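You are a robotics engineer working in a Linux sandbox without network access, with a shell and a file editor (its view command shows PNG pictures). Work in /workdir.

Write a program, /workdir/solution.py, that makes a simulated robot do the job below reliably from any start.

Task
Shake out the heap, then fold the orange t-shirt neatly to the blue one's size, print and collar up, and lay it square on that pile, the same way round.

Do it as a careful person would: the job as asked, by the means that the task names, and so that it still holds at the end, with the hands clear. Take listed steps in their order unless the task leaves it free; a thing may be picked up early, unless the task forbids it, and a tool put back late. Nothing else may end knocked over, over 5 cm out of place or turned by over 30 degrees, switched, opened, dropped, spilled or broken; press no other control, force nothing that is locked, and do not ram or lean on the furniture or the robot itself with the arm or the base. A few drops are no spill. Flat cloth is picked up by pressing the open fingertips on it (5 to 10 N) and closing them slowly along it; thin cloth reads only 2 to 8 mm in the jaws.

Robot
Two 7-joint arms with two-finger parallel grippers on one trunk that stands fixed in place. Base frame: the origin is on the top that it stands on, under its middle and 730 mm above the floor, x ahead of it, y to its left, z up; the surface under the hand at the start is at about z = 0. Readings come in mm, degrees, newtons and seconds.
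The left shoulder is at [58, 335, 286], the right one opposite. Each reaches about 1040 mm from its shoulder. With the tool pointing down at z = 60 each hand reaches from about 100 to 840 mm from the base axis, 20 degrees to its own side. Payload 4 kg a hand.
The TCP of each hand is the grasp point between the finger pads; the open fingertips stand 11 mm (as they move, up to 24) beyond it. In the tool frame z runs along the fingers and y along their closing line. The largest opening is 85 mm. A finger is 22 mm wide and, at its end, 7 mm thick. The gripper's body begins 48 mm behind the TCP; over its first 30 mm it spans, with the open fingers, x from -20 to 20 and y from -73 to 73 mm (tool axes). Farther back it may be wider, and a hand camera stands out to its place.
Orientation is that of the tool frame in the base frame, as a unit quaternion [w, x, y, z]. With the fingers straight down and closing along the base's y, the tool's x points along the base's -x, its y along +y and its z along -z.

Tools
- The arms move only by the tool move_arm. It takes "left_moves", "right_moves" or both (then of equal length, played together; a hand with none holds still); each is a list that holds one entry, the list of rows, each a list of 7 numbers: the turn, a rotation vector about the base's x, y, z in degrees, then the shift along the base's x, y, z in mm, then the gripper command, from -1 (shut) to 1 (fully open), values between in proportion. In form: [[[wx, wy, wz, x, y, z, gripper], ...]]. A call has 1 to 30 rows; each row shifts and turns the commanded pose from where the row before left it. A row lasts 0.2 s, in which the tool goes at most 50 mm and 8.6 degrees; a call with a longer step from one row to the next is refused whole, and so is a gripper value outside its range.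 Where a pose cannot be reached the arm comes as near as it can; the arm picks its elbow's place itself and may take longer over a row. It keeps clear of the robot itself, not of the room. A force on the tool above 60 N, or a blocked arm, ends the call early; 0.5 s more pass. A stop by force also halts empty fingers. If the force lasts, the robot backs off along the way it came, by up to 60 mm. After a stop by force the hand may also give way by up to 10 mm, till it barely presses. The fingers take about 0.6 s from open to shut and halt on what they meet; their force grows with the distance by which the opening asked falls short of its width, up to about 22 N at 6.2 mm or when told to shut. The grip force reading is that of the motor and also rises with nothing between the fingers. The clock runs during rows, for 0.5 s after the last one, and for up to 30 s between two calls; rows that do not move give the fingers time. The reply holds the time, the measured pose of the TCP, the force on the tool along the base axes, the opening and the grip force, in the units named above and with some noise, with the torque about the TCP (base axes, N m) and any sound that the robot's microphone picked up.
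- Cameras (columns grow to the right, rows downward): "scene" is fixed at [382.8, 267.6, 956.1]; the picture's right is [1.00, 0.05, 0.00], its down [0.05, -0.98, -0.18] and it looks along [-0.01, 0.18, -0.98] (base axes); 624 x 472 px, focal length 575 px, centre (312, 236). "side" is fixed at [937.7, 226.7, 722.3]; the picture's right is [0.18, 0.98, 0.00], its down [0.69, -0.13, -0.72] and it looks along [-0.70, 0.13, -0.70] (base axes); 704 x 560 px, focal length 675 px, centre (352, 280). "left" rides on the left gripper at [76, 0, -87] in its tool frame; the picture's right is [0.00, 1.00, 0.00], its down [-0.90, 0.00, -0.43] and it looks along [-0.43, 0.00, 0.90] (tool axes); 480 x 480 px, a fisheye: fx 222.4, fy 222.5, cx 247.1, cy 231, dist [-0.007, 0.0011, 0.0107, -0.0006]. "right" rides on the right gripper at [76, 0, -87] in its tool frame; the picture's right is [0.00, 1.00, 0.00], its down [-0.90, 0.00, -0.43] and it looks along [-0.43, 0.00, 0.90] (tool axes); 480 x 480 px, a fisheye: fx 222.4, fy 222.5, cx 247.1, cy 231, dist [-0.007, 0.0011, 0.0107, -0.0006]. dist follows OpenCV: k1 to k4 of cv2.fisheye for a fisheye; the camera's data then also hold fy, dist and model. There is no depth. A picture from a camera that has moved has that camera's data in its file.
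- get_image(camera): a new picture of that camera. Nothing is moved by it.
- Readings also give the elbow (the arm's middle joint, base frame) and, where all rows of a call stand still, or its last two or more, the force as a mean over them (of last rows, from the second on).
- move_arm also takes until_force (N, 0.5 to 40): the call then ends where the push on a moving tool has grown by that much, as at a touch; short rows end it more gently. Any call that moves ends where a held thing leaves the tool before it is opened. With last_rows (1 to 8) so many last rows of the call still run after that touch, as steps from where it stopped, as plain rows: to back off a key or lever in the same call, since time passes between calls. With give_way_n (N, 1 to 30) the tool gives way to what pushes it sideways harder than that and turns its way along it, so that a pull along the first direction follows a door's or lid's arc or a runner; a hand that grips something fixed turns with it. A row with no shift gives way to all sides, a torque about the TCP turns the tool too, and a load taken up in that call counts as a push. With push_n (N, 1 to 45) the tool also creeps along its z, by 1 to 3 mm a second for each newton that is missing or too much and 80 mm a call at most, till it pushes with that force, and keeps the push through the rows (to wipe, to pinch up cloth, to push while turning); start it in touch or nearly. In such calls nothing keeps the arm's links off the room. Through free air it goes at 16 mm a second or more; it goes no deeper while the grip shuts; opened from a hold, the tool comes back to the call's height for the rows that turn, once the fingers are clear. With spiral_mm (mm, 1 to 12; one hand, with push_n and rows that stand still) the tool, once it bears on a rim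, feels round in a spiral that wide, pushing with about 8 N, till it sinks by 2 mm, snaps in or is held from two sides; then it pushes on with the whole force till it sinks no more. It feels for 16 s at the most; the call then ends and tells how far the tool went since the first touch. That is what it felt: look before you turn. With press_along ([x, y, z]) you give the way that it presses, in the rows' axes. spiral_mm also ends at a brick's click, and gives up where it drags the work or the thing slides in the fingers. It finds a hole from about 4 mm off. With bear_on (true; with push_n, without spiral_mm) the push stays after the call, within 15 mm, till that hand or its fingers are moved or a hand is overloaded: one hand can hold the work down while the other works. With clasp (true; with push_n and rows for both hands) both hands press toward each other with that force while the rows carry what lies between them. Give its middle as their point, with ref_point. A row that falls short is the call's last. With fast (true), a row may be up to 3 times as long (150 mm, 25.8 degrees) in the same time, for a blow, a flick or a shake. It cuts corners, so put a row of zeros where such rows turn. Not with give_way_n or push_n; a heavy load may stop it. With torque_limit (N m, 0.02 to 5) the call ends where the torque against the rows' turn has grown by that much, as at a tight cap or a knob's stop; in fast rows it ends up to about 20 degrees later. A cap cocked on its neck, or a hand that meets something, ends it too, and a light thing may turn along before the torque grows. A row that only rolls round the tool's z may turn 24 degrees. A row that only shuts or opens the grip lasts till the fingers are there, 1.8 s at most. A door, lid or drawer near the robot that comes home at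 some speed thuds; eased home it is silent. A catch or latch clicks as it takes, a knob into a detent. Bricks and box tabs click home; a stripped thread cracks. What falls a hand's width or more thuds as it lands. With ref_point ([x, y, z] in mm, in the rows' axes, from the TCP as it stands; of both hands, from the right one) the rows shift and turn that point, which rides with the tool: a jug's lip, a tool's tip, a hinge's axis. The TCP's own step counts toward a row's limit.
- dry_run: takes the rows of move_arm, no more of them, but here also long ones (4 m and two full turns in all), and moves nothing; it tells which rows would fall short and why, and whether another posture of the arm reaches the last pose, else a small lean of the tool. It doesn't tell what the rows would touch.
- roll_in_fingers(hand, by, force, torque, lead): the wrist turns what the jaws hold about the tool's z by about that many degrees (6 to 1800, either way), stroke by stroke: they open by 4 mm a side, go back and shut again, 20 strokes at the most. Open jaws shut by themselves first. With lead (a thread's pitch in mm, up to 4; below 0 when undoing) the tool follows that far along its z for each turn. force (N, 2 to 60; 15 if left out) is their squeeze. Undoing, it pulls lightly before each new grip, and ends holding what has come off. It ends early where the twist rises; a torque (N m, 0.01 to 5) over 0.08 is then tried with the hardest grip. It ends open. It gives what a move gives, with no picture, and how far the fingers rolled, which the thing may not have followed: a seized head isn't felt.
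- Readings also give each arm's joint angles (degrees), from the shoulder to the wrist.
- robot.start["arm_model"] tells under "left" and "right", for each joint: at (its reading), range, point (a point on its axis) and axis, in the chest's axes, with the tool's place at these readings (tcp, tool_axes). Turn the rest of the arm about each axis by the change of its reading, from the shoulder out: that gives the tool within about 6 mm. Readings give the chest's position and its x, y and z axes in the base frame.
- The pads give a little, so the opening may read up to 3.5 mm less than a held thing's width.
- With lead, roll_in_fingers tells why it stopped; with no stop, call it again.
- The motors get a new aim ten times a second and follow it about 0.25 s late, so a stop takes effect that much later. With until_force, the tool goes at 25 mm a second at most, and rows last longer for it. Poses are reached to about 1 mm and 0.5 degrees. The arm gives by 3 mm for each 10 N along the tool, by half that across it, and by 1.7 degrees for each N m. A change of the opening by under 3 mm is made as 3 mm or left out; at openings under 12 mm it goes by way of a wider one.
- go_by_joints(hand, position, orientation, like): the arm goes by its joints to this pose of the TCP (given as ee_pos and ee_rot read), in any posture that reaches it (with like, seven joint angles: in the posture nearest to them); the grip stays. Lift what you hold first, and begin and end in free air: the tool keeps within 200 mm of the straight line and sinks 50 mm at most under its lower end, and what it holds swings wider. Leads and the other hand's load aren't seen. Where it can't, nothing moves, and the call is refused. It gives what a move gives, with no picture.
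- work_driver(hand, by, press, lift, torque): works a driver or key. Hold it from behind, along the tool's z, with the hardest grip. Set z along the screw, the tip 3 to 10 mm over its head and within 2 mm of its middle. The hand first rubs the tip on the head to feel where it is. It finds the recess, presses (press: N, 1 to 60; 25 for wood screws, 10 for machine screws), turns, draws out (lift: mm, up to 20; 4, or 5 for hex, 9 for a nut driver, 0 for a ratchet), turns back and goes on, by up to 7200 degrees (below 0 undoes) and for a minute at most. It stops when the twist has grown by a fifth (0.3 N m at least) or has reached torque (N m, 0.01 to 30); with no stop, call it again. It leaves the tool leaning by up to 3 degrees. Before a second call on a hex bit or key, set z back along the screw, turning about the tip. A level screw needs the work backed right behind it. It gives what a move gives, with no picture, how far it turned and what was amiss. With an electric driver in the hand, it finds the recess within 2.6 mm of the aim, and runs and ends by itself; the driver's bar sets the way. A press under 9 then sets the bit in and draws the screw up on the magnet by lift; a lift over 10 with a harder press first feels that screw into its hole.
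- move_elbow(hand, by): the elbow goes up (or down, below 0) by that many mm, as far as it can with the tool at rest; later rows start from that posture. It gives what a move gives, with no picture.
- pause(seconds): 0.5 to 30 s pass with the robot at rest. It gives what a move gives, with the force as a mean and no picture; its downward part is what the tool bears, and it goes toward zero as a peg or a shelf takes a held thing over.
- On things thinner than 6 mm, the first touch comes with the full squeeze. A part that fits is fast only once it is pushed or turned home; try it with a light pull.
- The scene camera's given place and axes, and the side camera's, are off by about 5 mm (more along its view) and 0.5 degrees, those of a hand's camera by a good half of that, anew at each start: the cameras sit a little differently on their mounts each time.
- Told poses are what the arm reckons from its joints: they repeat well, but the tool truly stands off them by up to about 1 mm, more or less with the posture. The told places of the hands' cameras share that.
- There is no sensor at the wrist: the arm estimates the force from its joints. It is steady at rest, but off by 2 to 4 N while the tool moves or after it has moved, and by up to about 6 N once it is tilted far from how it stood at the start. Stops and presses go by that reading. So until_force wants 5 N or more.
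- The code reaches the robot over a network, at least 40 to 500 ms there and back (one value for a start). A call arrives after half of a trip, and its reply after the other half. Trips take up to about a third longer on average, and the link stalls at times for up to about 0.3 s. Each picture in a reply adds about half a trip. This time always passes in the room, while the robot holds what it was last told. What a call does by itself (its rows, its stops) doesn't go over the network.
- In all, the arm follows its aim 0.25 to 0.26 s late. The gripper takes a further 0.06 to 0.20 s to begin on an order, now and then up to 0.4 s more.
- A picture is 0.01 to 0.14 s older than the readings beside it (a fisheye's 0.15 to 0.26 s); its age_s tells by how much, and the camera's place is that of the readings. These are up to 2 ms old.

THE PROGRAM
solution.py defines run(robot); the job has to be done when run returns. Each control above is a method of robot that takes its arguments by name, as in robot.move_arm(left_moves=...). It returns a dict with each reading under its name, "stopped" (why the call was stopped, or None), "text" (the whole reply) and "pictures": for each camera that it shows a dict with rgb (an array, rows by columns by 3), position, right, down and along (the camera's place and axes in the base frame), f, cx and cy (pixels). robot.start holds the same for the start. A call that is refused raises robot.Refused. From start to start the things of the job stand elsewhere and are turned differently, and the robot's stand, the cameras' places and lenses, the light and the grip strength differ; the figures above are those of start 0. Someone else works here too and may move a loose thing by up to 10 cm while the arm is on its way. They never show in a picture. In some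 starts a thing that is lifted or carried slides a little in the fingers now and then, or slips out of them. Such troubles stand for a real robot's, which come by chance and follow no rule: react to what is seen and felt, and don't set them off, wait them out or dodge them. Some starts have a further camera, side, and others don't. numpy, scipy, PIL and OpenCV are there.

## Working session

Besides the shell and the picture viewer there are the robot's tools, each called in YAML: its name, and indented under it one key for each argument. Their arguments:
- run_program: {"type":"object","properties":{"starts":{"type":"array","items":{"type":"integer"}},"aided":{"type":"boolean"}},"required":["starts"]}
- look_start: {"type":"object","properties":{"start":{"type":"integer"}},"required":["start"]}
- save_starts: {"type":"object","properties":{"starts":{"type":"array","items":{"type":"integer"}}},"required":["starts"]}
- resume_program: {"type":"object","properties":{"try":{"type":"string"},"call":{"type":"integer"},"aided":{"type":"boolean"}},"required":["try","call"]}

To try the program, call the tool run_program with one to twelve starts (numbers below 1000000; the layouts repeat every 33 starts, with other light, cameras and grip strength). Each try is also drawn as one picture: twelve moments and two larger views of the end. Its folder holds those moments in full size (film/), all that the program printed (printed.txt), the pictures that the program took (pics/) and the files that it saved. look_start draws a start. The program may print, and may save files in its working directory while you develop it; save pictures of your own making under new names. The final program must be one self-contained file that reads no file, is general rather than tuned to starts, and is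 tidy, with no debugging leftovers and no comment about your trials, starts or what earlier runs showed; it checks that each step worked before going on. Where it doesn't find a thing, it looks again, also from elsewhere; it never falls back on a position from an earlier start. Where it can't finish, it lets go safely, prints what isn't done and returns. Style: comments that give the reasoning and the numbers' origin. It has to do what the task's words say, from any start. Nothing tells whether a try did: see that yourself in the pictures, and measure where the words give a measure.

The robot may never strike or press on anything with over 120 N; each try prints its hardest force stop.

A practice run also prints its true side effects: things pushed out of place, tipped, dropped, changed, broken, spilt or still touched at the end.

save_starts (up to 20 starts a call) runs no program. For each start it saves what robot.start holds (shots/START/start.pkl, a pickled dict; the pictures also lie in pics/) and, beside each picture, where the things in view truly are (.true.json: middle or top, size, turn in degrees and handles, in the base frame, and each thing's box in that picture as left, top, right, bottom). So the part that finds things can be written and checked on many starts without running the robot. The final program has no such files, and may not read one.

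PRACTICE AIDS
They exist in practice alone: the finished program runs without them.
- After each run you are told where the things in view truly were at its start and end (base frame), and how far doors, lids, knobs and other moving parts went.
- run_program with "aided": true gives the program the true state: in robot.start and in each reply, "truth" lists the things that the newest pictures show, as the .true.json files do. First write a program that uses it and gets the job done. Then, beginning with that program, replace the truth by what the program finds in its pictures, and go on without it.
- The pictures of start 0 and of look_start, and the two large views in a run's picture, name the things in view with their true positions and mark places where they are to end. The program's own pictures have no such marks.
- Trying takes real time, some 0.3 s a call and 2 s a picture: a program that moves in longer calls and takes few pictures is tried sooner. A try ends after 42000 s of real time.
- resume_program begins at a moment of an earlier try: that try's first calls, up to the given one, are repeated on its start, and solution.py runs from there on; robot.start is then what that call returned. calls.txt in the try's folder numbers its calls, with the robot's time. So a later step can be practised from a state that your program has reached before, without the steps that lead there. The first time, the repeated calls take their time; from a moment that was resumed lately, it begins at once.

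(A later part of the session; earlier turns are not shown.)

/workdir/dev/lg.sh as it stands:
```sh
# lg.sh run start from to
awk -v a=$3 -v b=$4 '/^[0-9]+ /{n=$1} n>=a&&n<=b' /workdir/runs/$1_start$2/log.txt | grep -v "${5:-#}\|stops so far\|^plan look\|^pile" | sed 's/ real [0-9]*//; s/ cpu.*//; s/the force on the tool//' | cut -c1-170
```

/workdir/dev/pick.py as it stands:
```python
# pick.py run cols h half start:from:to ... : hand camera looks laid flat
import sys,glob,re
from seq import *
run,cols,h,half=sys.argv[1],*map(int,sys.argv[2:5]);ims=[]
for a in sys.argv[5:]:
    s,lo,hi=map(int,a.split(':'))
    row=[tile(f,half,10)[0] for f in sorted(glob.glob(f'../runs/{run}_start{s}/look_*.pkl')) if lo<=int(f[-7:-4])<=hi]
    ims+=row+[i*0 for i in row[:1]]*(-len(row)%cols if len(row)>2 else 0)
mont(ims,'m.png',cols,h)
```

```bash
cd /workdir; sh dev/lg.sh 009 12 44 58 '#T'; echo; sh dev/lg.sh 009 7 106 120 '#T'; echo;  sh dev/lg.sh 009 6 169 182 '#T'
```

```text
45 pinch.touch_down [9] t 128.0 | [374,447] z69.7 F[0,0,-1] w45.2 | [463,180] z69.1 F[0,-1,-1] w45.2 
    #q [-29,28,-11,124,12,29,80] [47,60,-11,52,9,69,53]
46 pinch.touch_down [10] t 130.7 | [374,447] z23.2 F[1,1,3] w45.2 | [463,180] z23.1 F[1,-1,2] w45.6 
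    #q [-26,36,-8,126,14,20,78] [47,64,-11,54,9,64,53]
47 lay_out.pinch [6] t 133.3 | [357,441] z26.0 F[3,0,8] w3.2 | [446,174] z26.4 F[2,0,4] w3.6 
    #q [-27,34,-8,130,15,18,78] [48,61,-10,59,9,61,51]
48 lay_out.carry [13] t 137.0 | [116,218] z531.0 F[0,-1,-2] w3.2 | [328,18] z532.5 F[0,0,0] w3.6 
    #q [-8,-36,-1,88,-24,117,35] [39,14,-21,51,6,104,82]
49 shake.carry [30] t 139.7 | [113,234] z488.6 F[2,-2,-1] w3.2 | [332,22] z511.8 F[-1,1,-1] w3.6 
    #q [20,-84,45,145,-44,65,53] [38,14,-21,55,6,100,82]
    ! left hand out of reach, approached as far as the arm can: row 7 (row 7: joint 4 at its end (1 is at the shoulder); short by 9.0 mm and 9.0 degrees)
SETBACK a move ended early (out of reach)
50 finish.let_go [17] t 141.4 | [114,232] z488.8 F[4,-6,-1] w3.2 | [360,0] z512.1 F[-4,5,-1] w3.6 
    #q [30,-91,34,145,-39,53,40] [33,14,-20,55,4,100,88]
    ! left hand out of reach, approached as far as the arm can: row 1 (row 1: joint 4 at its end (1 is at the shoulder); short by 38.0 mm and 4.0 degrees)
51 finish.let_go [6] t 143.3 | [114,231] z488.7 F[-2,-2,-1] w10.0 | [363,-2] z513.1 F[0,-1,-1] w9.2 
    #q [30,-91,34,145,-40,53,40] [34,14,-19,54,4,101,88]
    ! left hand out of reach, approached as far as the arm can: row 1 (row 1: joint 4 at its end (1 is at the shoulder); short by 2.0 mm and 5.0 degrees)
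52 find_orange.look [16] t 144.8 | [114,231] z488.7 F[-2,-2,-1] w45.2 | [358,-29] z492.9 F[0,0,-1] w45.2 
    #q [30,-91,34,145,-40,53,40] [32,13,-17,59,3,101,79]
    ! left hand out of reach, approached as far as the arm can: row 1 (row 1: joint 4 at its end (1 is at the shoulder); short by 45.0 mm and 4.0 degrees)
53 raise_elbow.go_by_joints left[-118,4,0,144,0,131,159] t 154.6 | [114,232] z488.5 F[-1,-2,-1] w45.2 | [358,-29] z492.9 F[0,0,-1] w45.2 
    #q [-169,68,-117,143,-44,84,73] [32,13,-17,59,3,101,79]
cloth 55 overlap 0.250 flat False up False [189,206] -70 hems 0
plan trail_out [0,1,6] 51/15
56 pinch.touch_down [17] t 157.7 | [113,230] z476.7 F[0,-2,-1] w45.2 | [362,-66] z484.5 F[2,0,-1] w45.2 
    #q [-175,57,-105,145,-39,96,91] [29,10,-14,64,2,100,72]
    ! left hand out of reach, approached as far as the arm can: row 1 (row 1: joint 1, 4 at its end (1 is at the shoulder); short by 18.0 mm and 6.0 degrees)
SETBACK a move ended early (out of reach)
57 finish.let_go [5] t 158.7 | [112,230] z477.5 F[-1,-3,-2] w45.2 | [361,-65] z487.0 F[2,0,-2] w45.2 
    #q [-175,58,-104,145,-40,96,91] [29,10,-14,63,2,101,72]
    ! left hand out of reach, approached as far as the arm can: row 1 (row 1: joint 1, 4 at its end (1 is at the shoulder); short by 1.0 mm and 6.0 degrees)
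58 find_orange.look [15] t 160.1 | [115,232] z476.2 F[-3,-2,-1] w45.2 | [340,-110] z461.7 F[1,-1,0] w45.2 
    #q [-176,54,-102,145,-38,98,95] [27,1,-13,78,2,93,67]
    ! left hand out of reach, approached as far as the arm can: row 1 (row 1: joint 1, 4 at its end (1 is at the shoulder); short by 64.0 mm and 7.0 degrees)

107 pinch.touch_down [9] t 331.2 | [545,-172] z70.1 F[1,2,1] w45.5 | [279,-237] z70.6 F[0,-1,0] w45.1 
    #q [49,70,12,29,-10,83,-57] [14,23,-7,137,2,27,-9]
108 pinch.touch_down [10] t 333.9 | [545,-173] z23.3 F[0,2,3] w45.5 | [279,-237] z23.8 F[1,-2,4] w45.5 
    #q [49,73,12,32,-10,78,-57] [16,32,-6,139,3,15,-10]
109 pinch.touch_down [1] t 335.0 | [545,-173] z23.0 F[0,2,5] w45.9 | [279,-237] z23.5 F[1,-2,7] w45.5 
    #q [49,73,12,32,-10,78,-57] [16,32,-6,139,3,15,-10]
110 lay_out.pinch [6] t 337.6 | [541,-153] z26.3 F[-1,1,8] w3.3 | [274,-217] z26.4 F[1,-3,6] w3.3 
    #q [49,69,11,41,-10,72,-56] [20,32,-5,138,1,16,-13]
111 lay_out.carry [14] t 342.3 | [194,62] z533.1 F[0,2,0] w3.3 | [127,-218] z531.8 F[1,-1,-1] w3.3 
    #q [75,-6,10,71,1,105,-141] [38,-35,-1,88,-8,105,34]
112 lay_out.stretch [13] t 345.8 | [195,66] z532.5 F[-1,0,0] w3.3 | [119,-234] z514.4 F[-1,3,0] w3.3 stopped in row 13 (right hand):  changed by as much as was asked; the
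    #q [75,-6,10,71,1,104,-141] [43,-78,12,125,-17,61,43]
113 lay_out.stretch [4] t 348.9 | [193,61] z533.7 F[-2,1,1] w3.3 | [120,-230] z504.9 F[2,2,5] w3.3 
    #q [75,-6,10,71,1,104,-142] [53,-97,6,145,-11,32,32]
    ! right hand out of reach, approached as far as the arm can: row 4 (row 4: joint 4 at its end (1 is at the shoulder); short by 4.0 mm and 8.0 degrees)
114 shake.carry [10] t 356.3 | [208,58] z479.6 F[-2,0,1] w3.3 | [126,-232] z483.6 F[0,3,3] w3.3 
    #q [74,-7,11,82,1,94,-140] [121,-49,-71,145,46,102,-95]
    ! right hand out of reach, approached as far as the arm can: row 1 (row 1: joint 4 at its end (1 is at the shoulder); short by 33.0 mm and 2.0 degrees)
SETBACK a move ended early (out of reach)
115 finish.let_go [19] t 357.2 | [251,62] z479.6 F[-2,-4,0] w3.3 | [127,-230] z483.2 F[1,6,3] w3.3 
    #q [70,-5,16,80,-1,94,-131] [121,-48,-70,145,46,102,-95]
    ! right hand out of reach, approached as far as the arm can: row 1 (row 1: joint 4 at its end (1 is at the shoulder); short by 45.0 mm and 3.0 degrees)
116 finish.let_go [5] t 359.3 | [252,64] z482.6 F[-1,1,1] w10.0 | [126,-230] z483.6 F[0,2,5] w8.5 
    #q [70,-5,16,80,-1,94,-131] [121,-48,-70,145,46,102,-95]
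    ! right hand out of reach, approached as far as the arm can: row 1 (row 1: joint 4 at its end (1 is at the shoulder); short by 2.0 mm and 6.0 degrees)
117 find_orange.look [18] t 361.0 | [257,86] z472.8 F[0,1,0] w45.1 | [126,-230] z483.4 F[0,2,4] w45.5 
    #q [78,-8,26,84,0,93,-116] [121,-48,-70,145,46,102,-95]
    ! right hand out of reach, approached as far as the arm can: row 1 (row 1: joint 4 at its end (1 is at the shoulder); short by 22.0 mm and 3.0 degrees)
    ! refused it found no way there; nothing moved
120 find_orange.look [18] t 363.9 | [263,106] z463.8 F[0,1,1] w45.1 | [126,-230] z483.4 F[0,2,4] w45.5 
    #q [82,-10,29,87,3,92,-104] [121,-48,-70,145,46,102,-95]
    ! right hand out of reach, approached as far as the arm can: row 1 (row 1: joint 4 at its end (1 is at the shoulder); short by 24.0 mm and 3.0 degrees)

170 finish.let_go [5] t 475.9 | [260,-20] z415.9 F[0,0,-2] w45.6 | [151,-216] z398.9 F[-2,-1,1] w45.1 
    #q [65,12,7,72,-1,96,1] [87,-35,2,113,15,91,-26]
171 find_orange.look [2] t 477.0 | [260,-21] z404.4 F[0,-1,0] w45.1 | [151,-216] z387.2 F[-1,0,1] w45.1 
    #q [65,12,7,74,-1,93,1] [86,-35,2,115,15,89,-27]
cloth 173 overlap 0.839 flat False up False [510,-112] 165 hems 1
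SETBACK the arms have no room for the next step
plan lay_by_hem - NO20
plan trail_out [1,0,0] 0/-32
174 pinch.touch_down [11] t 496.3 | [400,495] z385.4 F[-2,0,0] w45.1 | [465,-247] z69.9 F[0,-1,1] w45.1 
    #q [16,11,52,84,-8,90,10] [150,-50,121,111,51,52,-18]
175 pinch.touch_down [10] t 499.0 | [400,495] z385.5 F[-2,0,0] w45.1 | [466,-247] z23.3 F[1,-1,3] w45.6 
    #q [16,11,52,84,-8,90,10] [153,-54,127,112,56,46,-22]
176 pinch.touch_down [1] t 499.7 | [400,495] z385.4 F[-2,0,0] w45.1 | [466,-247] z23.2 F[0,-2,6] w45.6 
    #q [16,11,52,84,-8,90,10] [153,-54,127,113,57,46,-22]
177 trail_out.pinch [6] t 501.5 | [400,495] z385.5 F[-2,0,0] w45.1 | [454,-231] z26.2 F[1,-2,5] w2.8 
    #q [16,11,52,84,-8,90,10] [155,-52,127,114,57,45,-25]
plan trail_plan [0,5] 0/0
178 trail_out.carry [13] t 505.5 | [400,495] z385.4 F[-2,0,0] w45.1 | [368,-41] z502.2 F[-1,-1,1] w2.8 
    #q [16,11,52,84,-8,90,10] [176,-28,90,58,34,111,-53]
    ! right hand out of reach, approached as far as the arm can: row 11 (row 11: joint 1 at its end (1 is at the shoulder); short by 5.0 mm and 0.0 degrees)
SETBACK a move ended early (out of reach)
plan trail_plan [0,5] 0/0
179 finish.let_go [21] t 506.9 | [400,493] z385.3 F[-1,1,0] w45.1 | [367,-38] z506.2 F[0,-1,0] w2.8 
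    #q [16,11,52,84,-8,90,11] [176,-28,90,58,34,110,-54]
    ! right hand out of reach, approached as far as the arm can: row 1 (row 1: joint 1 at its end (1 is at the shoulder); short by 32.0 mm and 4.0 degrees)
180 finish.let_go [5] t 508.5 | [400,493] z397.5 F[-2,-1,-1] w45.1 | [367,-38] z517.8 F[0,0,0] w44.8 
    #q [16,11,52,82,-8,92,11] [175,-27,90,57,34,111,-53]
181 find_orange.look [6] t 511.2 | [320,24] z403.8 F[0,0,0] w45.1 | [246,-185] z386.2 F[-1,-1,1] w44.8 
    #q [61,12,16,76,-3,93,4] [124,-43,32,112,31,91,-57]
182 raise_elbow.go_by_joints right[25,-22,0,111,0,77,10] t 516.3 | [321,24] z403.6 F[-1,0,0] w45.1 | [246,-184] z387.1 F[-1,0,1] w44.8 
    #q [61,12,16,76,-3,93,4] [27,-22,1,111,-9,77,10]
cloth 184 overlap 0.170 flat False up False [440,40] -103 hems 0
plan trail_out [1,0,6] 0/-29
```

```bash
cd /workdir; sh dev/lg.sh 009 2 80 96 '#T'; echo; sh dev/lg.sh 009 0 103 125 '#'; echo;  sh dev/lg.sh 009 15 69 78 '#T'; cd dev;  OMP_NUM_THREADS=1 python pick.py 009 6 310 270 0:85:125 15:63:89 20:64:83 5:61:82 28:185:230
```

```text
80 find_orange.look [8] t 222.5 | [325,139] z402.5 F[-1,-1,1] w45.2 | [277,-71] z384.1 F[1,-1,-2] w45.2 
    #q [46,1,10,88,1,91,-1] [32,-8,-12,102,-6,70,6]
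box 82 [389,92] 49 [192,428] out 13 full 0.96
plan make_room [0,0] 0/20
83 slide.touch_down [11] t 231.7 | [387,92] z59.1 F[0,0,0] w85.2 | [401,-491] z383.2 F[2,-2,-2] w45.2 
    #q [48,35,17,113,-18,36,-69] [-3,9,27,83,-4,89,5]
84 slide.touch_down [10] t 234.2 | [389,90] z14.6 F[0,0,7] w85.5 | [401,-491] z383.3 F[2,-2,-2] w45.2 
    #q [46,41,14,114,-20,28,-66] [-3,9,27,83,-4,89,5]
85 make_room.slide [24] t 239.6 | [296,83] z144.2 F[0,-2,0] w85.2 | [401,-491] z383.2 F[2,-1,-2] w45.2 
    #q [18,22,-37,120,20,44,38] [-3,9,27,83,-4,89,5]
86 find_orange.look [8] t 242.1 | [243,139] z402.3 F[-2,-1,0] w45.2 | [198,-90] z382.8 F[0,-3,-3] w45.2 
    #q [9,-7,-32,94,-3,92,5] [31,-18,-18,108,-8,73,12]
87 raise_elbow.go_by_joints right[61,-17,0,109,0,72,0] t 244.1 | [243,138] z402.1 F[-2,-1,0] w45.2 | [197,-87] z385.0 F[2,0,-2] w45.2 
    #q [9,-7,-32,94,-3,92,5] [58,-17,-2,108,-1,72,1]
box 89 [308,38] -66 [179,305] out 63 full 1.05
plan make_room [1,0] 0/9
90 slide.touch_down [9] t 252.6 | [400,490] z383.6 F[-2,-2,1] w45.2 | [294,57] z59.6 F[3,-2,-2] w85.2 
    #q [-21,8,5,83,0,88,0] [58,38,-1,104,1,38,15]
91 slide.touch_down [10] t 255.2 | [399,490] z383.6 F[-2,-1,1] w45.2 | [295,57] z15.7 F[2,-1,7] w85.5 
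    #q [-21,8,5,83,0,88,0] [58,43,-1,106,1,31,14]
92 make_room.slide [9] t 257.5 | [400,490] z383.5 F[-2,-1,1] w45.2 | [292,51] z144.4 F[1,0,-3] w85.2 
    #q [-21,8,5,83,0,88,0] [69,29,15,101,-9,51,-19]
93 find_orange.look [6] t 259.4 | [241,110] z401.9 F[-1,-1,1] w45.2 | [191,-119] z384.9 F[2,0,-3] w45.2 
    #q [14,-3,-34,92,0,92,2] [74,-23,9,112,5,74,-8]
94 raise_elbow.go_by_joints right[58,-22,0,111,0,74,1] t 261.1 | [242,110] z401.9 F[-1,-1,1] w45.2 | [190,-118] z384.3 F[0,0,-2] w45.2 
    #q [14,-4,-34,92,-1,91,2] [56,-22,-1,111,-1,74,2]
box 96 [290,29] -92 [169,311] out 60 full 1.04
plan make_room [1,0] 0/12

103 find_orange.look [6] t 246.6 | [301,172] z404.7 F[-1,0,2] w44.9 | [259,-41] z384.9 F[0,-4,0] w45.2 
box 105 [378,119] -151 [194,415] out 15 full 0.99
plan make_room [1,0] 0/4
106 slide.touch_down [9] t 256.3 | [400,493] z386.4 F[-2,-2,1] w44.9 | [388,124] z61.7 F[2,-1,2] w85.2 
107 slide.touch_down [10] t 258.9 | [400,493] z386.4 F[-2,-1,1] w44.9 | [388,124] z14.9 F[3,-2,5] w85.2 
108 make_room.slide [6] t 261.4 | [400,493] z386.4 F[-2,-1,1] w44.9 | [390,121] z144.1 F[1,0,2] w85.2 
109 find_orange.look [6] t 264.2 | [326,166] z405.0 F[-1,1,1] w44.9 | [282,-43] z386.0 F[0,0,-1] w45.6 
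box 111 [376,118] -150 [195,412] out 17 full 0.98
plan fold [1] 6/6
112 pinch.touch_down [16] t 269.5 | [180,95] z74.1 F[0,2,1] w54.7 | [261,-47] z70.4 F[2,-2,2] w55.6 
113 pinch.touch_down [10] t 272.1 | [180,96] z25.9 F[0,0,1] w54.7 | [261,-46] z23.8 F[1,-3,4] w55.9 
114 pinch.touch_down [1] t 272.9 | [180,95] z24.0 F[1,1,0] w54.7 | [261,-46] z23.6 F[1,-3,7] w55.9 
115 pinch.touch_down [1] t 274.3 | [180,96] z22.3 F[0,0,3] w55.3 | [261,-46] z23.6 F[0,-3,7] w55.3 
116 pinch.touch_down [1] t 275.1 | [180,96] z22.1 F[0,1,7] w55.6 | [261,-46] z23.5 F[0,-2,9] w55.3 
117 make_fold.pinch [8] t 277.3 | [203,108] z27.8 F[0,2,7] w4.4 | [282,-34] z27.2 F[-2,-2,6] w8.3 
118 make_fold.carry [22] t 282.5 | [531,309] z60.4 F[-2,1,0] w4.1 | [614,160] z59.9 F[0,-4,1] w7.1 
119 make_fold.release [11] t 286.0 | [576,335] z151.0 F[-1,2,0] w45.2 | [655,184] z149.3 F[0,-3,-1] w45.2 
TOW (0, 90, 70, 1.0)
122 find_orange.look [8] t 289.3 | [412,209] z404.2 F[-1,0,1] w44.9 | [483,27] z404.5 F[3,-2,-1] w45.2 
123 raise_elbow.go_by_joints left[19,8,0,80,0,92,0] t 292.2 | [411,206] z402.6 F[2,1,0] w45.2 | [483,27] z404.4 F[3,-2,-1] w45.2 
box 125 [512,202] 34 [215,234] out 4 full 0.93

69 find_orange.look [8] t 208.3 | [329,-138] z396.3 F[-1,0,2] w44.9 | [232,-317] z403.4 F[-1,0,0] w45.6 
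    #q [65,27,25,59,-27,92,13] [6,-19,1,104,0,96,0]
box 71 [309,-308] -83 [181,425] out 7 full 0.98
plan make_room [0,0] 0/14
72 slide.touch_down [7] t 217.5 | [309,-304] z61.5 F[-2,0,1] w85.2 | [400,-491] z384.0 F[0,2,0] w45.6 
    #q [75,65,21,44,-20,73,20] [-8,9,22,83,-3,89,4]
73 slide.touch_down [10] t 220.3 | [309,-304] z15.5 F[-2,2,5] w85.2 | [400,-491] z384.1 F[0,2,0] w45.6 
    #q [76,68,22,46,-22,69,22] [-8,9,22,83,-3,89,4]
74 make_room.slide [16] t 224.4 | [359,-80] z144.8 F[-1,1,1] w85.2 | [400,-491] z384.0 F[0,2,0] w45.6 
    #q [59,35,8,89,-6,56,83] [-8,9,22,83,-3,89,4]
75 find_orange.look [6] t 226.8 | [314,-18] z403.7 F[0,1,0] w45.2 | [229,-223] z387.1 F[1,2,2] w45.6 
    #q [94,23,65,71,-20,98,20] [10,-26,-1,112,-13,83,17]
76 raise_elbow.go_by_joints left[54,16,0,69,0,94,0] t 230.8 | [314,-19] z402.1 F[0,1,1] w45.2 | [230,-223] z388.3 F[1,2,2] w45.6 
    #q [53,16,0,70,0,94,0] [10,-26,-1,112,-13,83,18]
box 78 [354,-83] -130 [182,426] out 6 full 0.97
plan fold [3] 7/7
```

View /workdir/dev/m.png

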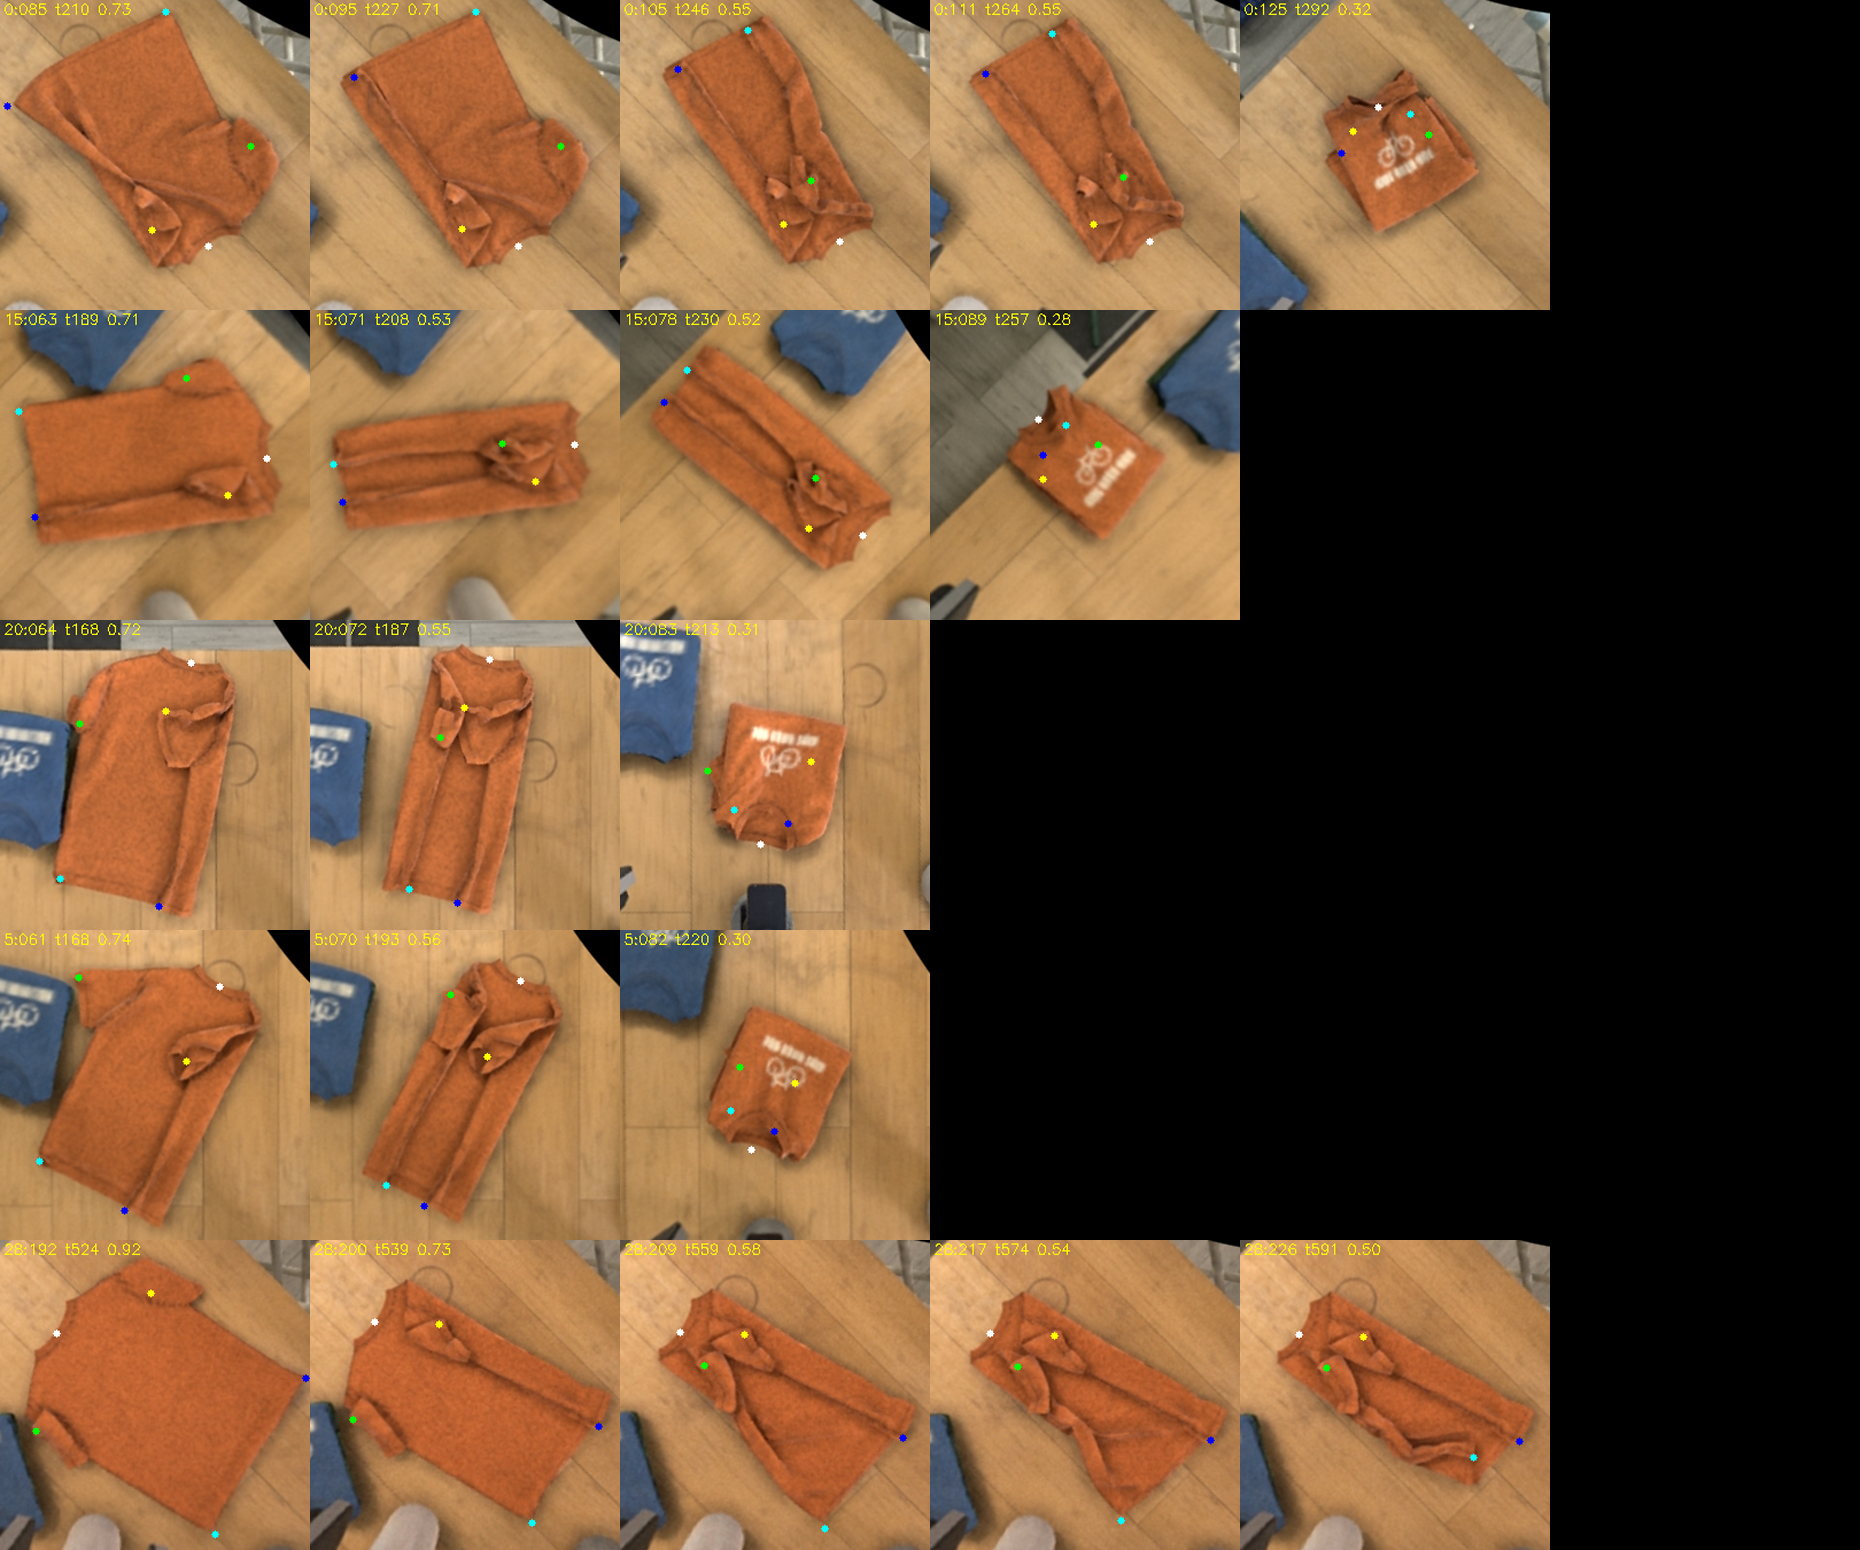

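```bash
cd /workdir/dev; nproc; cat cuffs.py mk.sh mock.py; OMP_NUM_THREADS=1 python cuffs.py 009 | head -60
```

```text
2
import sys,glob,re,numpy as np,lib as L
def states(f):
    out=[];cur=None
    for l in open(f):
        m=re.match(r'(\d+) (\S+) ',l)
        if m: cur=(int(m[1]),m[2])
        if l.startswith('    #T'):
            p=l.split();out.append((*cur,np.array(eval(p[1]),float),np.array(eval(p[2]),float),l[l.index('{'):].strip()))
        if l.startswith('plan lay_by_hem') and 'NO' not in l: out.append('HEM')
    return out
def frame(c,n):
    o=(c[0,:2]+c[1,:2])/2;a=L.right_of(L.unit(c[0,:2]-c[1,:2]));s=np.sign(a@(n[:2]-o));return o,a*s,s
if __name__=='__main__':
  for f in sorted(sum([glob.glob(f'../runs/{r}_start*/log.txt') for r in sys.argv[1:]],[])):
    S=states(f)
    for i,s in enumerate(S):
        if isinstance(s,str):
            b=S[i-1];a=next((x for x in S[i+1:] if not isinstance(x,str) and x[1].endswith('release')),None)
            if a is None or isinstance(b,str): continue
            fb,fa=frame(b[2],b[3]),frame(a[2],a[3]);cu=lambda x,F:[[abs(int(q[0])),int(q[1]),int(x[2][k,2])] for k in(2,3) for q in[L.local(x[2][k,:2],*F[:2])]]
            print(f.split('/')[2],a[0],'FLIP' if fb[2]!=fa[2] else 'same','face',int(fa[2]),'before',cu(b,fb),'after',cu(a,fa),'neck',L.local(a[3][:2],*fa[:2]).astype(int),a[4][-18:])
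cd /workdir/dev; OMP_NUM_THREADS=1 python3 mock.py "$1" > /tmp/mock.out 2>&1; sed 's/, -[0-9]*,/,/' /tmp/mock.out | sort -n | uniq -c | cut -c7-190
"""Offline stand-in: no physics, only checks rows and renders a scripted cloth."""
import sys,os,pickle,json,time,numpy as np,cv2,importlib.util
from scipy.spatial.transform import Rotation as R
sys.path.insert(0,'/workdir/dev')
spec=importlib.util.spec_from_file_location('L','/workdir/solution.py');L=importlib.util.module_from_spec(spec);spec.loader.exec_module(L)
def layout(s):
    d=pickle.load(open(f'/workdir/shots/{s}/start.pkl','rb'));t={}
    for c in d['pictures']:
        for x in json.load(open(f'/workdir/shots/{s}/pics/000_{c}.true.json'))['things']: t[x['name']]=x
    hd=-45 if s in(6,8,10,15,19,24) else 0 if s in(5,7,9,14,16,18,20,21,32) else 45
    votes=0
    for h in L.HANDS:
        v=L.View(d['pictures'][h]);w,sc=v.laid(0,v.layers['wood'],np.asarray(v.camera['rgb'])[...,0]);votes=votes|((w>0)&(sc>70))
    w=L.main_patch(L.opened(votes>0,30),L.length(L.MAP_XY-L.MIDDLE)<400);q=L.local(L.MAP_XY[w],0,L.toward(hd))
    return d,t,hd,q[:,0].min(),q[:,0].max(),q[:,1].max()
class Mock:
    class Refused(Exception):pass
    def __init__(s,n,up):
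        d,t,hd,a,b,u=layout(n);s.d=d;s.up=up;s.t=0
        b=415+50*round((b-417)/50);a=b-800;s.board=L.placed([(b+5,u-1200),(b+350,u-1200),(b+350,u+50),(b+5,u+50)],0,L.toward(hd));s.table=L.placed([(a,u-1200),(b,u-1200),(b,u),(a,u)],0,L.toward(hd));s.dim=(hd,int(a),int(b),int(u))
        B=t['folded blue t-shirt'];s.B=(np.array(B['centre'][:2]),L.toward(B['yaw']+90))
        O=t['orange t-shirt'];c=np.array(O['centre'][:2]);s.cloth=L.hull(np.vstack([c+85*L.toward(np.arange(0,360,40)),np.array(O['own_corners'])[:,:2]]));s.print=None
        s.p=[np.array(d[h+'_ee_pos']) for h in L.HANDS];s.R=[R.from_quat(np.roll(d[h+'_ee_rot'],-1)) for h in L.HANDS];s.w=[85,85]
        s.hd=[L.azimuth(k,s.p[k][:2])+(2*k-1)*d[h+'_joint angles'][6] for k,h in enumerate(L.HANDS)]
        s.state='heap';s.grab={};s.hist=[];s.trace=[];s.start={**d,**s.reading()}
    def tip(s,k): return s.p[k]+s.R[k].apply([0,0,24.3])
    def reading(s):
        r={'time':round(s.t,1),'stopped':None,'text':''}
        for k,h in enumerate(L.HANDS):
            s.hd[k]+=L.wrap(L.bearing(s.R[k].apply([1,0,0]))-s.hd[k])
            r.update({h+'_ee_pos':s.p[k].round(1).tolist(),h+'_ee_rot':np.roll(s.R[k].as_quat(),1).tolist(),h+'_opening':max(s.w[k],4),h+'_gripper_force':0,h+'_ft_force':[0,0,7*(s.tip(k)[2]<8+42*(np.abs(L.local(s.tip(k)[:2],*s.B))<(100,120)).all())],
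              h+'_joint angles':[0,0,0,0,0,0,(s.hd[k]-L.azimuth(k,s.p[k][:2]))*(2*k-1)],h+'_elbow':L.raised_elbow(k,s.p[k]-s.R[k].apply([0,0,309.5])).tolist()})
        return r
    def pause(s,seconds): s.t+=seconds;return s.reading()
    def go_by_joints(s,**k): raise s.Refused()
    def move_arm(s,left_moves,right_moves,fast=False,**o):
        assert len(left_moves[0])==len(right_moves[0])<=30
        for rows in zip(left_moves[0],right_moves[0]):
            for k,r in enumerate(rows):
                assert np.linalg.norm(r[:3])<=8.6*(3 if fast else 1) and np.linalg.norm(r[3:6])<=50*(3 if fast else 1) and -1<=r[6]<=1,r
                s.p[k]=s.p[k]+r[3:6];s.R[k]=R.from_rotvec(r[:3],degrees=True)*s.R[k];s.w[k]=(r[6]+1)*42.5
                if s.w[k]==0 and k not in s.grab:s.grab[k]=s.tip(k)
            s.t+=.2;h0=list(s.hd);s.reading()
            if s.state in('packet','flat'):
                on=[k for k in(0,1) if k in s.grab and s.state=='packet' or s.w[k]>80 and s.tip(k)[2]<20]
                if on and len(s.grab)<2:
                    k=on[0];c0=s.hist[-1][k][:2];mv=lambda q:L.placed(L.local(q,c0,L.toward(h0[k])),s.tip(k)[:2],L.toward(s.hd[k]));s.cloth=mv(s.cloth);s.o,s.a=mv(s.o),mv(s.o+s.a)-mv(s.o)
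                    if s.print is not None:s.print=mv(s.print)
                    if len(s.cloth)==len(L.SHIRT):s.cloth=L.placed(L.SHIRT,s.o,s.a)
            s.hist.append([s.tip(0),s.tip(1)])
            if s.grab and all(s.w[k]>0 for k in s.grab):s.drop();s.grab={}
        s.t+=.8
        if s.state=='heap' and s.grab and len(s.hist)>9:
            k=list(s.grab)[0]
            if s.tip(k)[2]<25 and s.hist[-8][k][2]>100:
                s.cloth=L.placed([(-20,0),(20,0),(70,-330),(0,-480),(-70,-330)],s.tip(k)[:2],L.unit((s.tip(k)-s.hist[-8][k])[:2]));s.state='cone';s.trace.append(s.cloth)
        return s.reading()
    def drop(s):
        ks=list(s.grab);now=np.mean([s.hist[-2][k] for k in ks],0)[:2];way=L.unit(now-np.mean([s.hist[-7][k] for k in ks],0)[:2]);bar=np.array([(-60,-12),(60,-12),(60,12),(-60,12)])
        if s.state=='cone' and len(ks)==1: s.state='heap';return
        if s.state=='packet' and len(ks)==1: s.trace.append(s.cloth);return
        if s.state=='cone':
            s.o,s.a=now-way*310,way;sh=L.SHIRT.copy();sh[:,1]=sh[:,1].clip(0,325);s.cloth=L.placed(sh,s.o,s.a);s.state='spread'
        elif s.state=='packet': s.cloth=L.placed([(-93,45),(93,45),(93,-180),(-93,-180)],now,way);s.o,s.a=now-way*385,way;s.up=True
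        elif len(ks)==2 and max(h[0][2] for h in s.hist[-20:])>250:
            e0=(s.grab[0]-s.grab[1])[:2]@L.right_of(s.a);s.o,s.a=now+way*30,-way;e1=(s.tip(0)-s.tip(1))[:2]@L.right_of(s.a)
            s.up^=bool(e0*e1<0);s.cloth=L.placed(L.SHIRT.clip((-205,0),(205,999)),s.o,s.a);s.state='flat'
        else:
            m=(now+np.mean([s.grab[k] for k in ks],0)[:2])/2+5*way;q=L.local(L.resampled(s.cloth,4),m,way);q[:,1]=q[:,1].clip(0,None);s.cloth=L.placed(q,m,way)
            if abs(way@s.a)>.7:
                s.state='packet';s.cloth=L.placed([(-93,0),(93,0),(93,222),(-93,222)],m,way)
                if way@s.a<0: s.a=way;s.o=m-way*205;s.up=not s.up
        s.print=L.placed(bar+(0,240),s.o,s.a) if s.up and s.state!='spread' else None;s.trace.append(s.cloth)
    def get_image(s,camera):
        if camera not in L.HANDS: raise s.Refused()
        k=L.HANDS.index(camera);p=dict(s.d['pictures'][camera]);Q=s.R[k];s.t+=.3
        p.update(position=s.p[k]+Q.apply([76,0,-87]),right=Q.apply([0,1,0]),down=Q.apply([-.9026,0,-.4305]),along=Q.apply([-.4305,0,.9026]))
        im=np.full((480,480,3),(100,98,88),np.uint8);v=L.View.__new__(L.View);v.camera=p
        box=np.array([(-1,-1),(1,-1),(1,1),(-1,1)]);z=54 if L.length(s.cloth.mean(0)-s.B[0])<60 else 4
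        for poly,h,c in((s.table,0,(170,128,80)),(L.placed(box*(90,110),*s.B),36,(55,75,95)),(L.placed(box*(60,12)-(0,80),*s.B),40,(200,190,170)),(s.cloth,z,(165,88,45)),(s.print,z,(200,170,130)),(s.board,131,(190,200,200))):
            if poly is not None:
                q=L.resampled(poly,5);cv2.fillPoly(im,[np.rint(v.project(np.c_[q,np.full(len(q),h)])[0]*8).astype(np.int32)],c,cv2.LINE_8,3)
        p['rgb']=im;return {'pictures':{camera:p},'stopped':None,'text':''}
def stop(*a): raise L.Halt()
def one(n):
    from mont import mont
    d=f'/tmp/mock/000_start{n}';os.makedirs(d,exist_ok=True);os.chdir(d);os.system('rm -f *')
    m=Mock(n%33,n>=33);t=time.time();L.TIME_LIMIT=260;L.Job.let_go=stop;L.run(m)
    im=np.full((330,330,3),255,np.uint8);px=lambda q:np.rint(np.c_[165-q[:,1]/4.5,270-q[:,0]/4.5]).astype(np.int32)
    cv2.fillPoly(im,[px(m.table)],(190,220,235));cv2.fillPoly(im,[px(L.placed(np.array([(-1,-1),(1,-1),(1,1),(-1,1)])*(94,114),*m.B))],(200,100,0))
    cv2.fillPoly(im,[px(m.board)],(255,220,200))
    for b in((60,330),(60,-330),(0,0)):cv2.circle(im,tuple(map(int,px(np.array([b]))[0])),10,(0,0,0),-1)
    for q,c in zip(m.trace,[(0,160,0),(200,0,200)]+[(0,0,255)]*9):cv2.polylines(im,[px(q)],True,c)
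    cv2.putText(im,str(n),(3,15),0,.5,(0,0,0));cv2.imwrite('plan.png',im)
    cs=[l.split()[1][:5]+':'+l.split()[3]+('*' if l.split()[1][:4]=='fold' and l.split()[2][1:2] in('2','3') else '') for l in open('log.txt') if l.startswith('plan') and ('NO' in l or l.split()[1][:4]!='look' and (float(l.split('/')[-1])>6 or 'make_' in l))][:12]+['OK' if 'RESULT' in open('log.txt').read() else 'FAIL']
    print(n,m.dim,'t%.0f cpu%.0f'%(m.t,time.time()-t),*cs,*[l for l in open('log.txt') if 'Error' in l],flush=True)
if __name__=='__main__':
    from multiprocessing import Pool
    ns=eval(sys.argv[1]);Pool(2,maxtasksperchild=1).map(one,ns,1)
    from mont import mont
    mont([cv2.imread(f'/tmp/mock/000_start{n}/plan.png') for n in ns][:36],'/workdir/dev/m.png',6,280)
009_start0 47 same face -1 before [[249, 323, 22], [223, 319, 5]] after [[176, 294, 1], [151, 304, 4]] neck [-15 419] 'lies_open': 0.93}
009_start0 68 same face -1 before [[184, 267, 1], [169, 313, 5]] after [[171, 301, 1], [149, 342, 1]] neck [-14 418] 'lies_open': 0.93}
009_start1 51 same face 1 before [[253, 298, 21], [212, 314, 20]] after [[190, 316, 1], [150, 279, 2]] neck [ 14 417]  'lies_open': 0.9}
009_start1 109 same face -1 before [[287, 281, 14], [171, 284, 19]] after [[166, 304, 1], [135, 297, 1]] neck [-48 413] 'lies_open': 0.89}
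009_start12 127 FLIP face -1 before [[250, 279, 18], [214, 256, 9]] after [[239, 306, 26], [157, -135, 10]] neck [-284   86] 'lies_open': 0.64}
009_start12 156 same face -1 before [[253, 323, 6], [204, 251, 6]] after [[166, 328, 1], [144, 314, 1]] neck [ -4 416] 'lies_open': 0.92}
009_start15 50 same face -1 before [[231, 269, 11], [237, 232, 7]] after [[162, 296, 1], [147, 323, 1]] neck [ -1 414] 'lies_open': 0.91}
009_start2 47 same face 1 before [[230, 298, 22], [222, 232, 5]] after [[162, 320, 1], [175, 258, 4]] neck [ -2 416] 'lies_open': 0.91}
009_start2 57 FLIP face -1 before [[162, 320, 1], [175, 258, 4]] after [[172, 289, 1], [239, 313, 7]] neck [ 16 409] 'lies_open': 0.93}
009_start20 51 FLIP face -1 before [[258, 326, 17], [215, 303, 5]] after [[186, 269, 4], [188, 344, 5]] neck [-23 421]  'lies_open': 0.9}
009_start28 49 FLIP face -1 before [[238, 308, 7], [217, 312, 24]] after [[213, 328, 9], [207, 332, 4]] neck [ -5 416] 'lies_open': 0.94}
009_start28 71 same face -1 before [[218, 314, 7], [219, 290, 4]] after [[150, 291, 6], [155, 296, 1]] neck [ -4 420]  'lies_open': 0.9}
009_start28 96 same face -1 before [[190, 301, 5], [161, 264, 1]] after [[145, 338, 11], [149, 302, 1]] neck [ -3 422] 'lies_open': 0.91}
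009_start28 119 same face -1 before [[131, 339, 10], [144, 268, 1]] after [[152, 314, 3], [150, 301, 1]] neck [  4 419] 'lies_open': 0.92}
009_start28 142 same face -1 before [[185, 312, 2], [140, 273, 1]] after [[167, 314, 1], [150, 307, 1]] neck [  2 420] 'lies_open': 0.94}
009_start28 164 same face -1 before [[195, 314, 1], [138, 284, 1]] after [[150, 358, 21], [142, 311, 1]] neck [ -5 420] 'lies_open': 0.91}
009_start28 187 same face -1 before [[122, 361, 20], [151, 267, 1]] after [[158, 361, 16], [150, 308, 1]] neck [  7 415] 'lies_open': 0.92}
009_start30 50 same face 1 before [[244, 259, 3], [217, 317, 18]] after [[157, 331, 1], [152, 290, 1]] neck [ -7 420] 'lies_open': 0.91}
009_start30 61 FLIP face -1 before [[157, 331, 1], [152, 290, 1]] after [[229, 340, 11], [183, 299, 1]] neck [  2 417] 'lies_open': 0.93}
009_start30 83 same face -1 before [[221, 319, 11], [195, 276, 1]] after [[173, 299, 1], [154, 318, 1]] neck [-20 419] 'lies_open': 0.93}
009_start30 104 same face -1 before [[193, 274, 1], [155, 286, 1]] after [[193, 282, 1], [141, 320, 1]] neck [-35 410] 'lies_open': 0.93}
009_start30 126 same face -1 before [[218, 271, 1], [148, 291, 1]] after [[206, 276, 1], [135, 321, 1]] neck [-37 407] 'lies_open': 0.93}
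009_start30 149 same face -1 before [[220, 254, 1], [143, 290, 1]] after [[199, 280, 1], [141, 314, 1]] neck [-29 406] 'lies_open': 0.93}
009_start30 173 same face -1 before [[219, 259, 1], [140, 285, 1]] after [[205, 279, 1], [132, 318, 1]] neck [-38 407] 'lies_open': 0.93}
009_start5 49 FLIP face -1 before [[240, 312, 15], [226, 321, 12]] after [[234, 316, 1], [179, 277, 1]] neck [ -7 413] 'lies_open': 0.93}
009_start6 52 same face -1 before [[244, 252, 1], [211, 239, 1]] after [[152, 307, 1], [167, 286, 1]] neck [ -4 415] 'lies_open': 0.91}
009_start6 112 same face -1 before [[258, 244, 14], [221, 279, 15]] after [[159, 317, 1], [155, 271, 1]] neck [ 13 414]  'lies_open': 0.9}
009_start6 135 same face -1 before [[187, 303, 1], [159, 249, 1]] after [[160, 327, 1], [158, 298, 1]] neck [  0 420] 'lies_open': 0.92}
009_start6 158 same face -1 before [[172, 300, 1], [157, 261, 1]] after [[162, 327, 1], [161, 309, 1]] neck [  2 420] 'lies_open': 0.94}
009_start7 48 FLIP face -1 before [[253, 295, 12], [213, 327, 8]] after [[241, 340, 11], [184, 331, 1]] neck [-14 422] 'lies_open': 0.92}
009_start7 60 same face -1 before [[241, 340, 11], [184, 331, 1]] after [[240, 338, 6], [192, 294, 2]] neck [-10 422] 'lies_open': 0.95}
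009_start9 74 FLIP face -1 before [[185, -84, 11], [175, 302, 13]] after [[139, 294, 19], [314, 172, 1]] neck [115 321] 'lies_open': 0.86}
009_start9 120 same face 1 before [[213, 254, 9], [250, 272, 4]] after [[161, 315, 1], [168, 302, 1]] neck [-24 416] 'lies_open': 0.92}
009_start9 132 FLIP face -1 before [[161, 315, 1], [168, 302, 1]] after [[169, 288, 1], [250, 324, 8]] neck [ 13 417] 'lies_open': 0.95}
```

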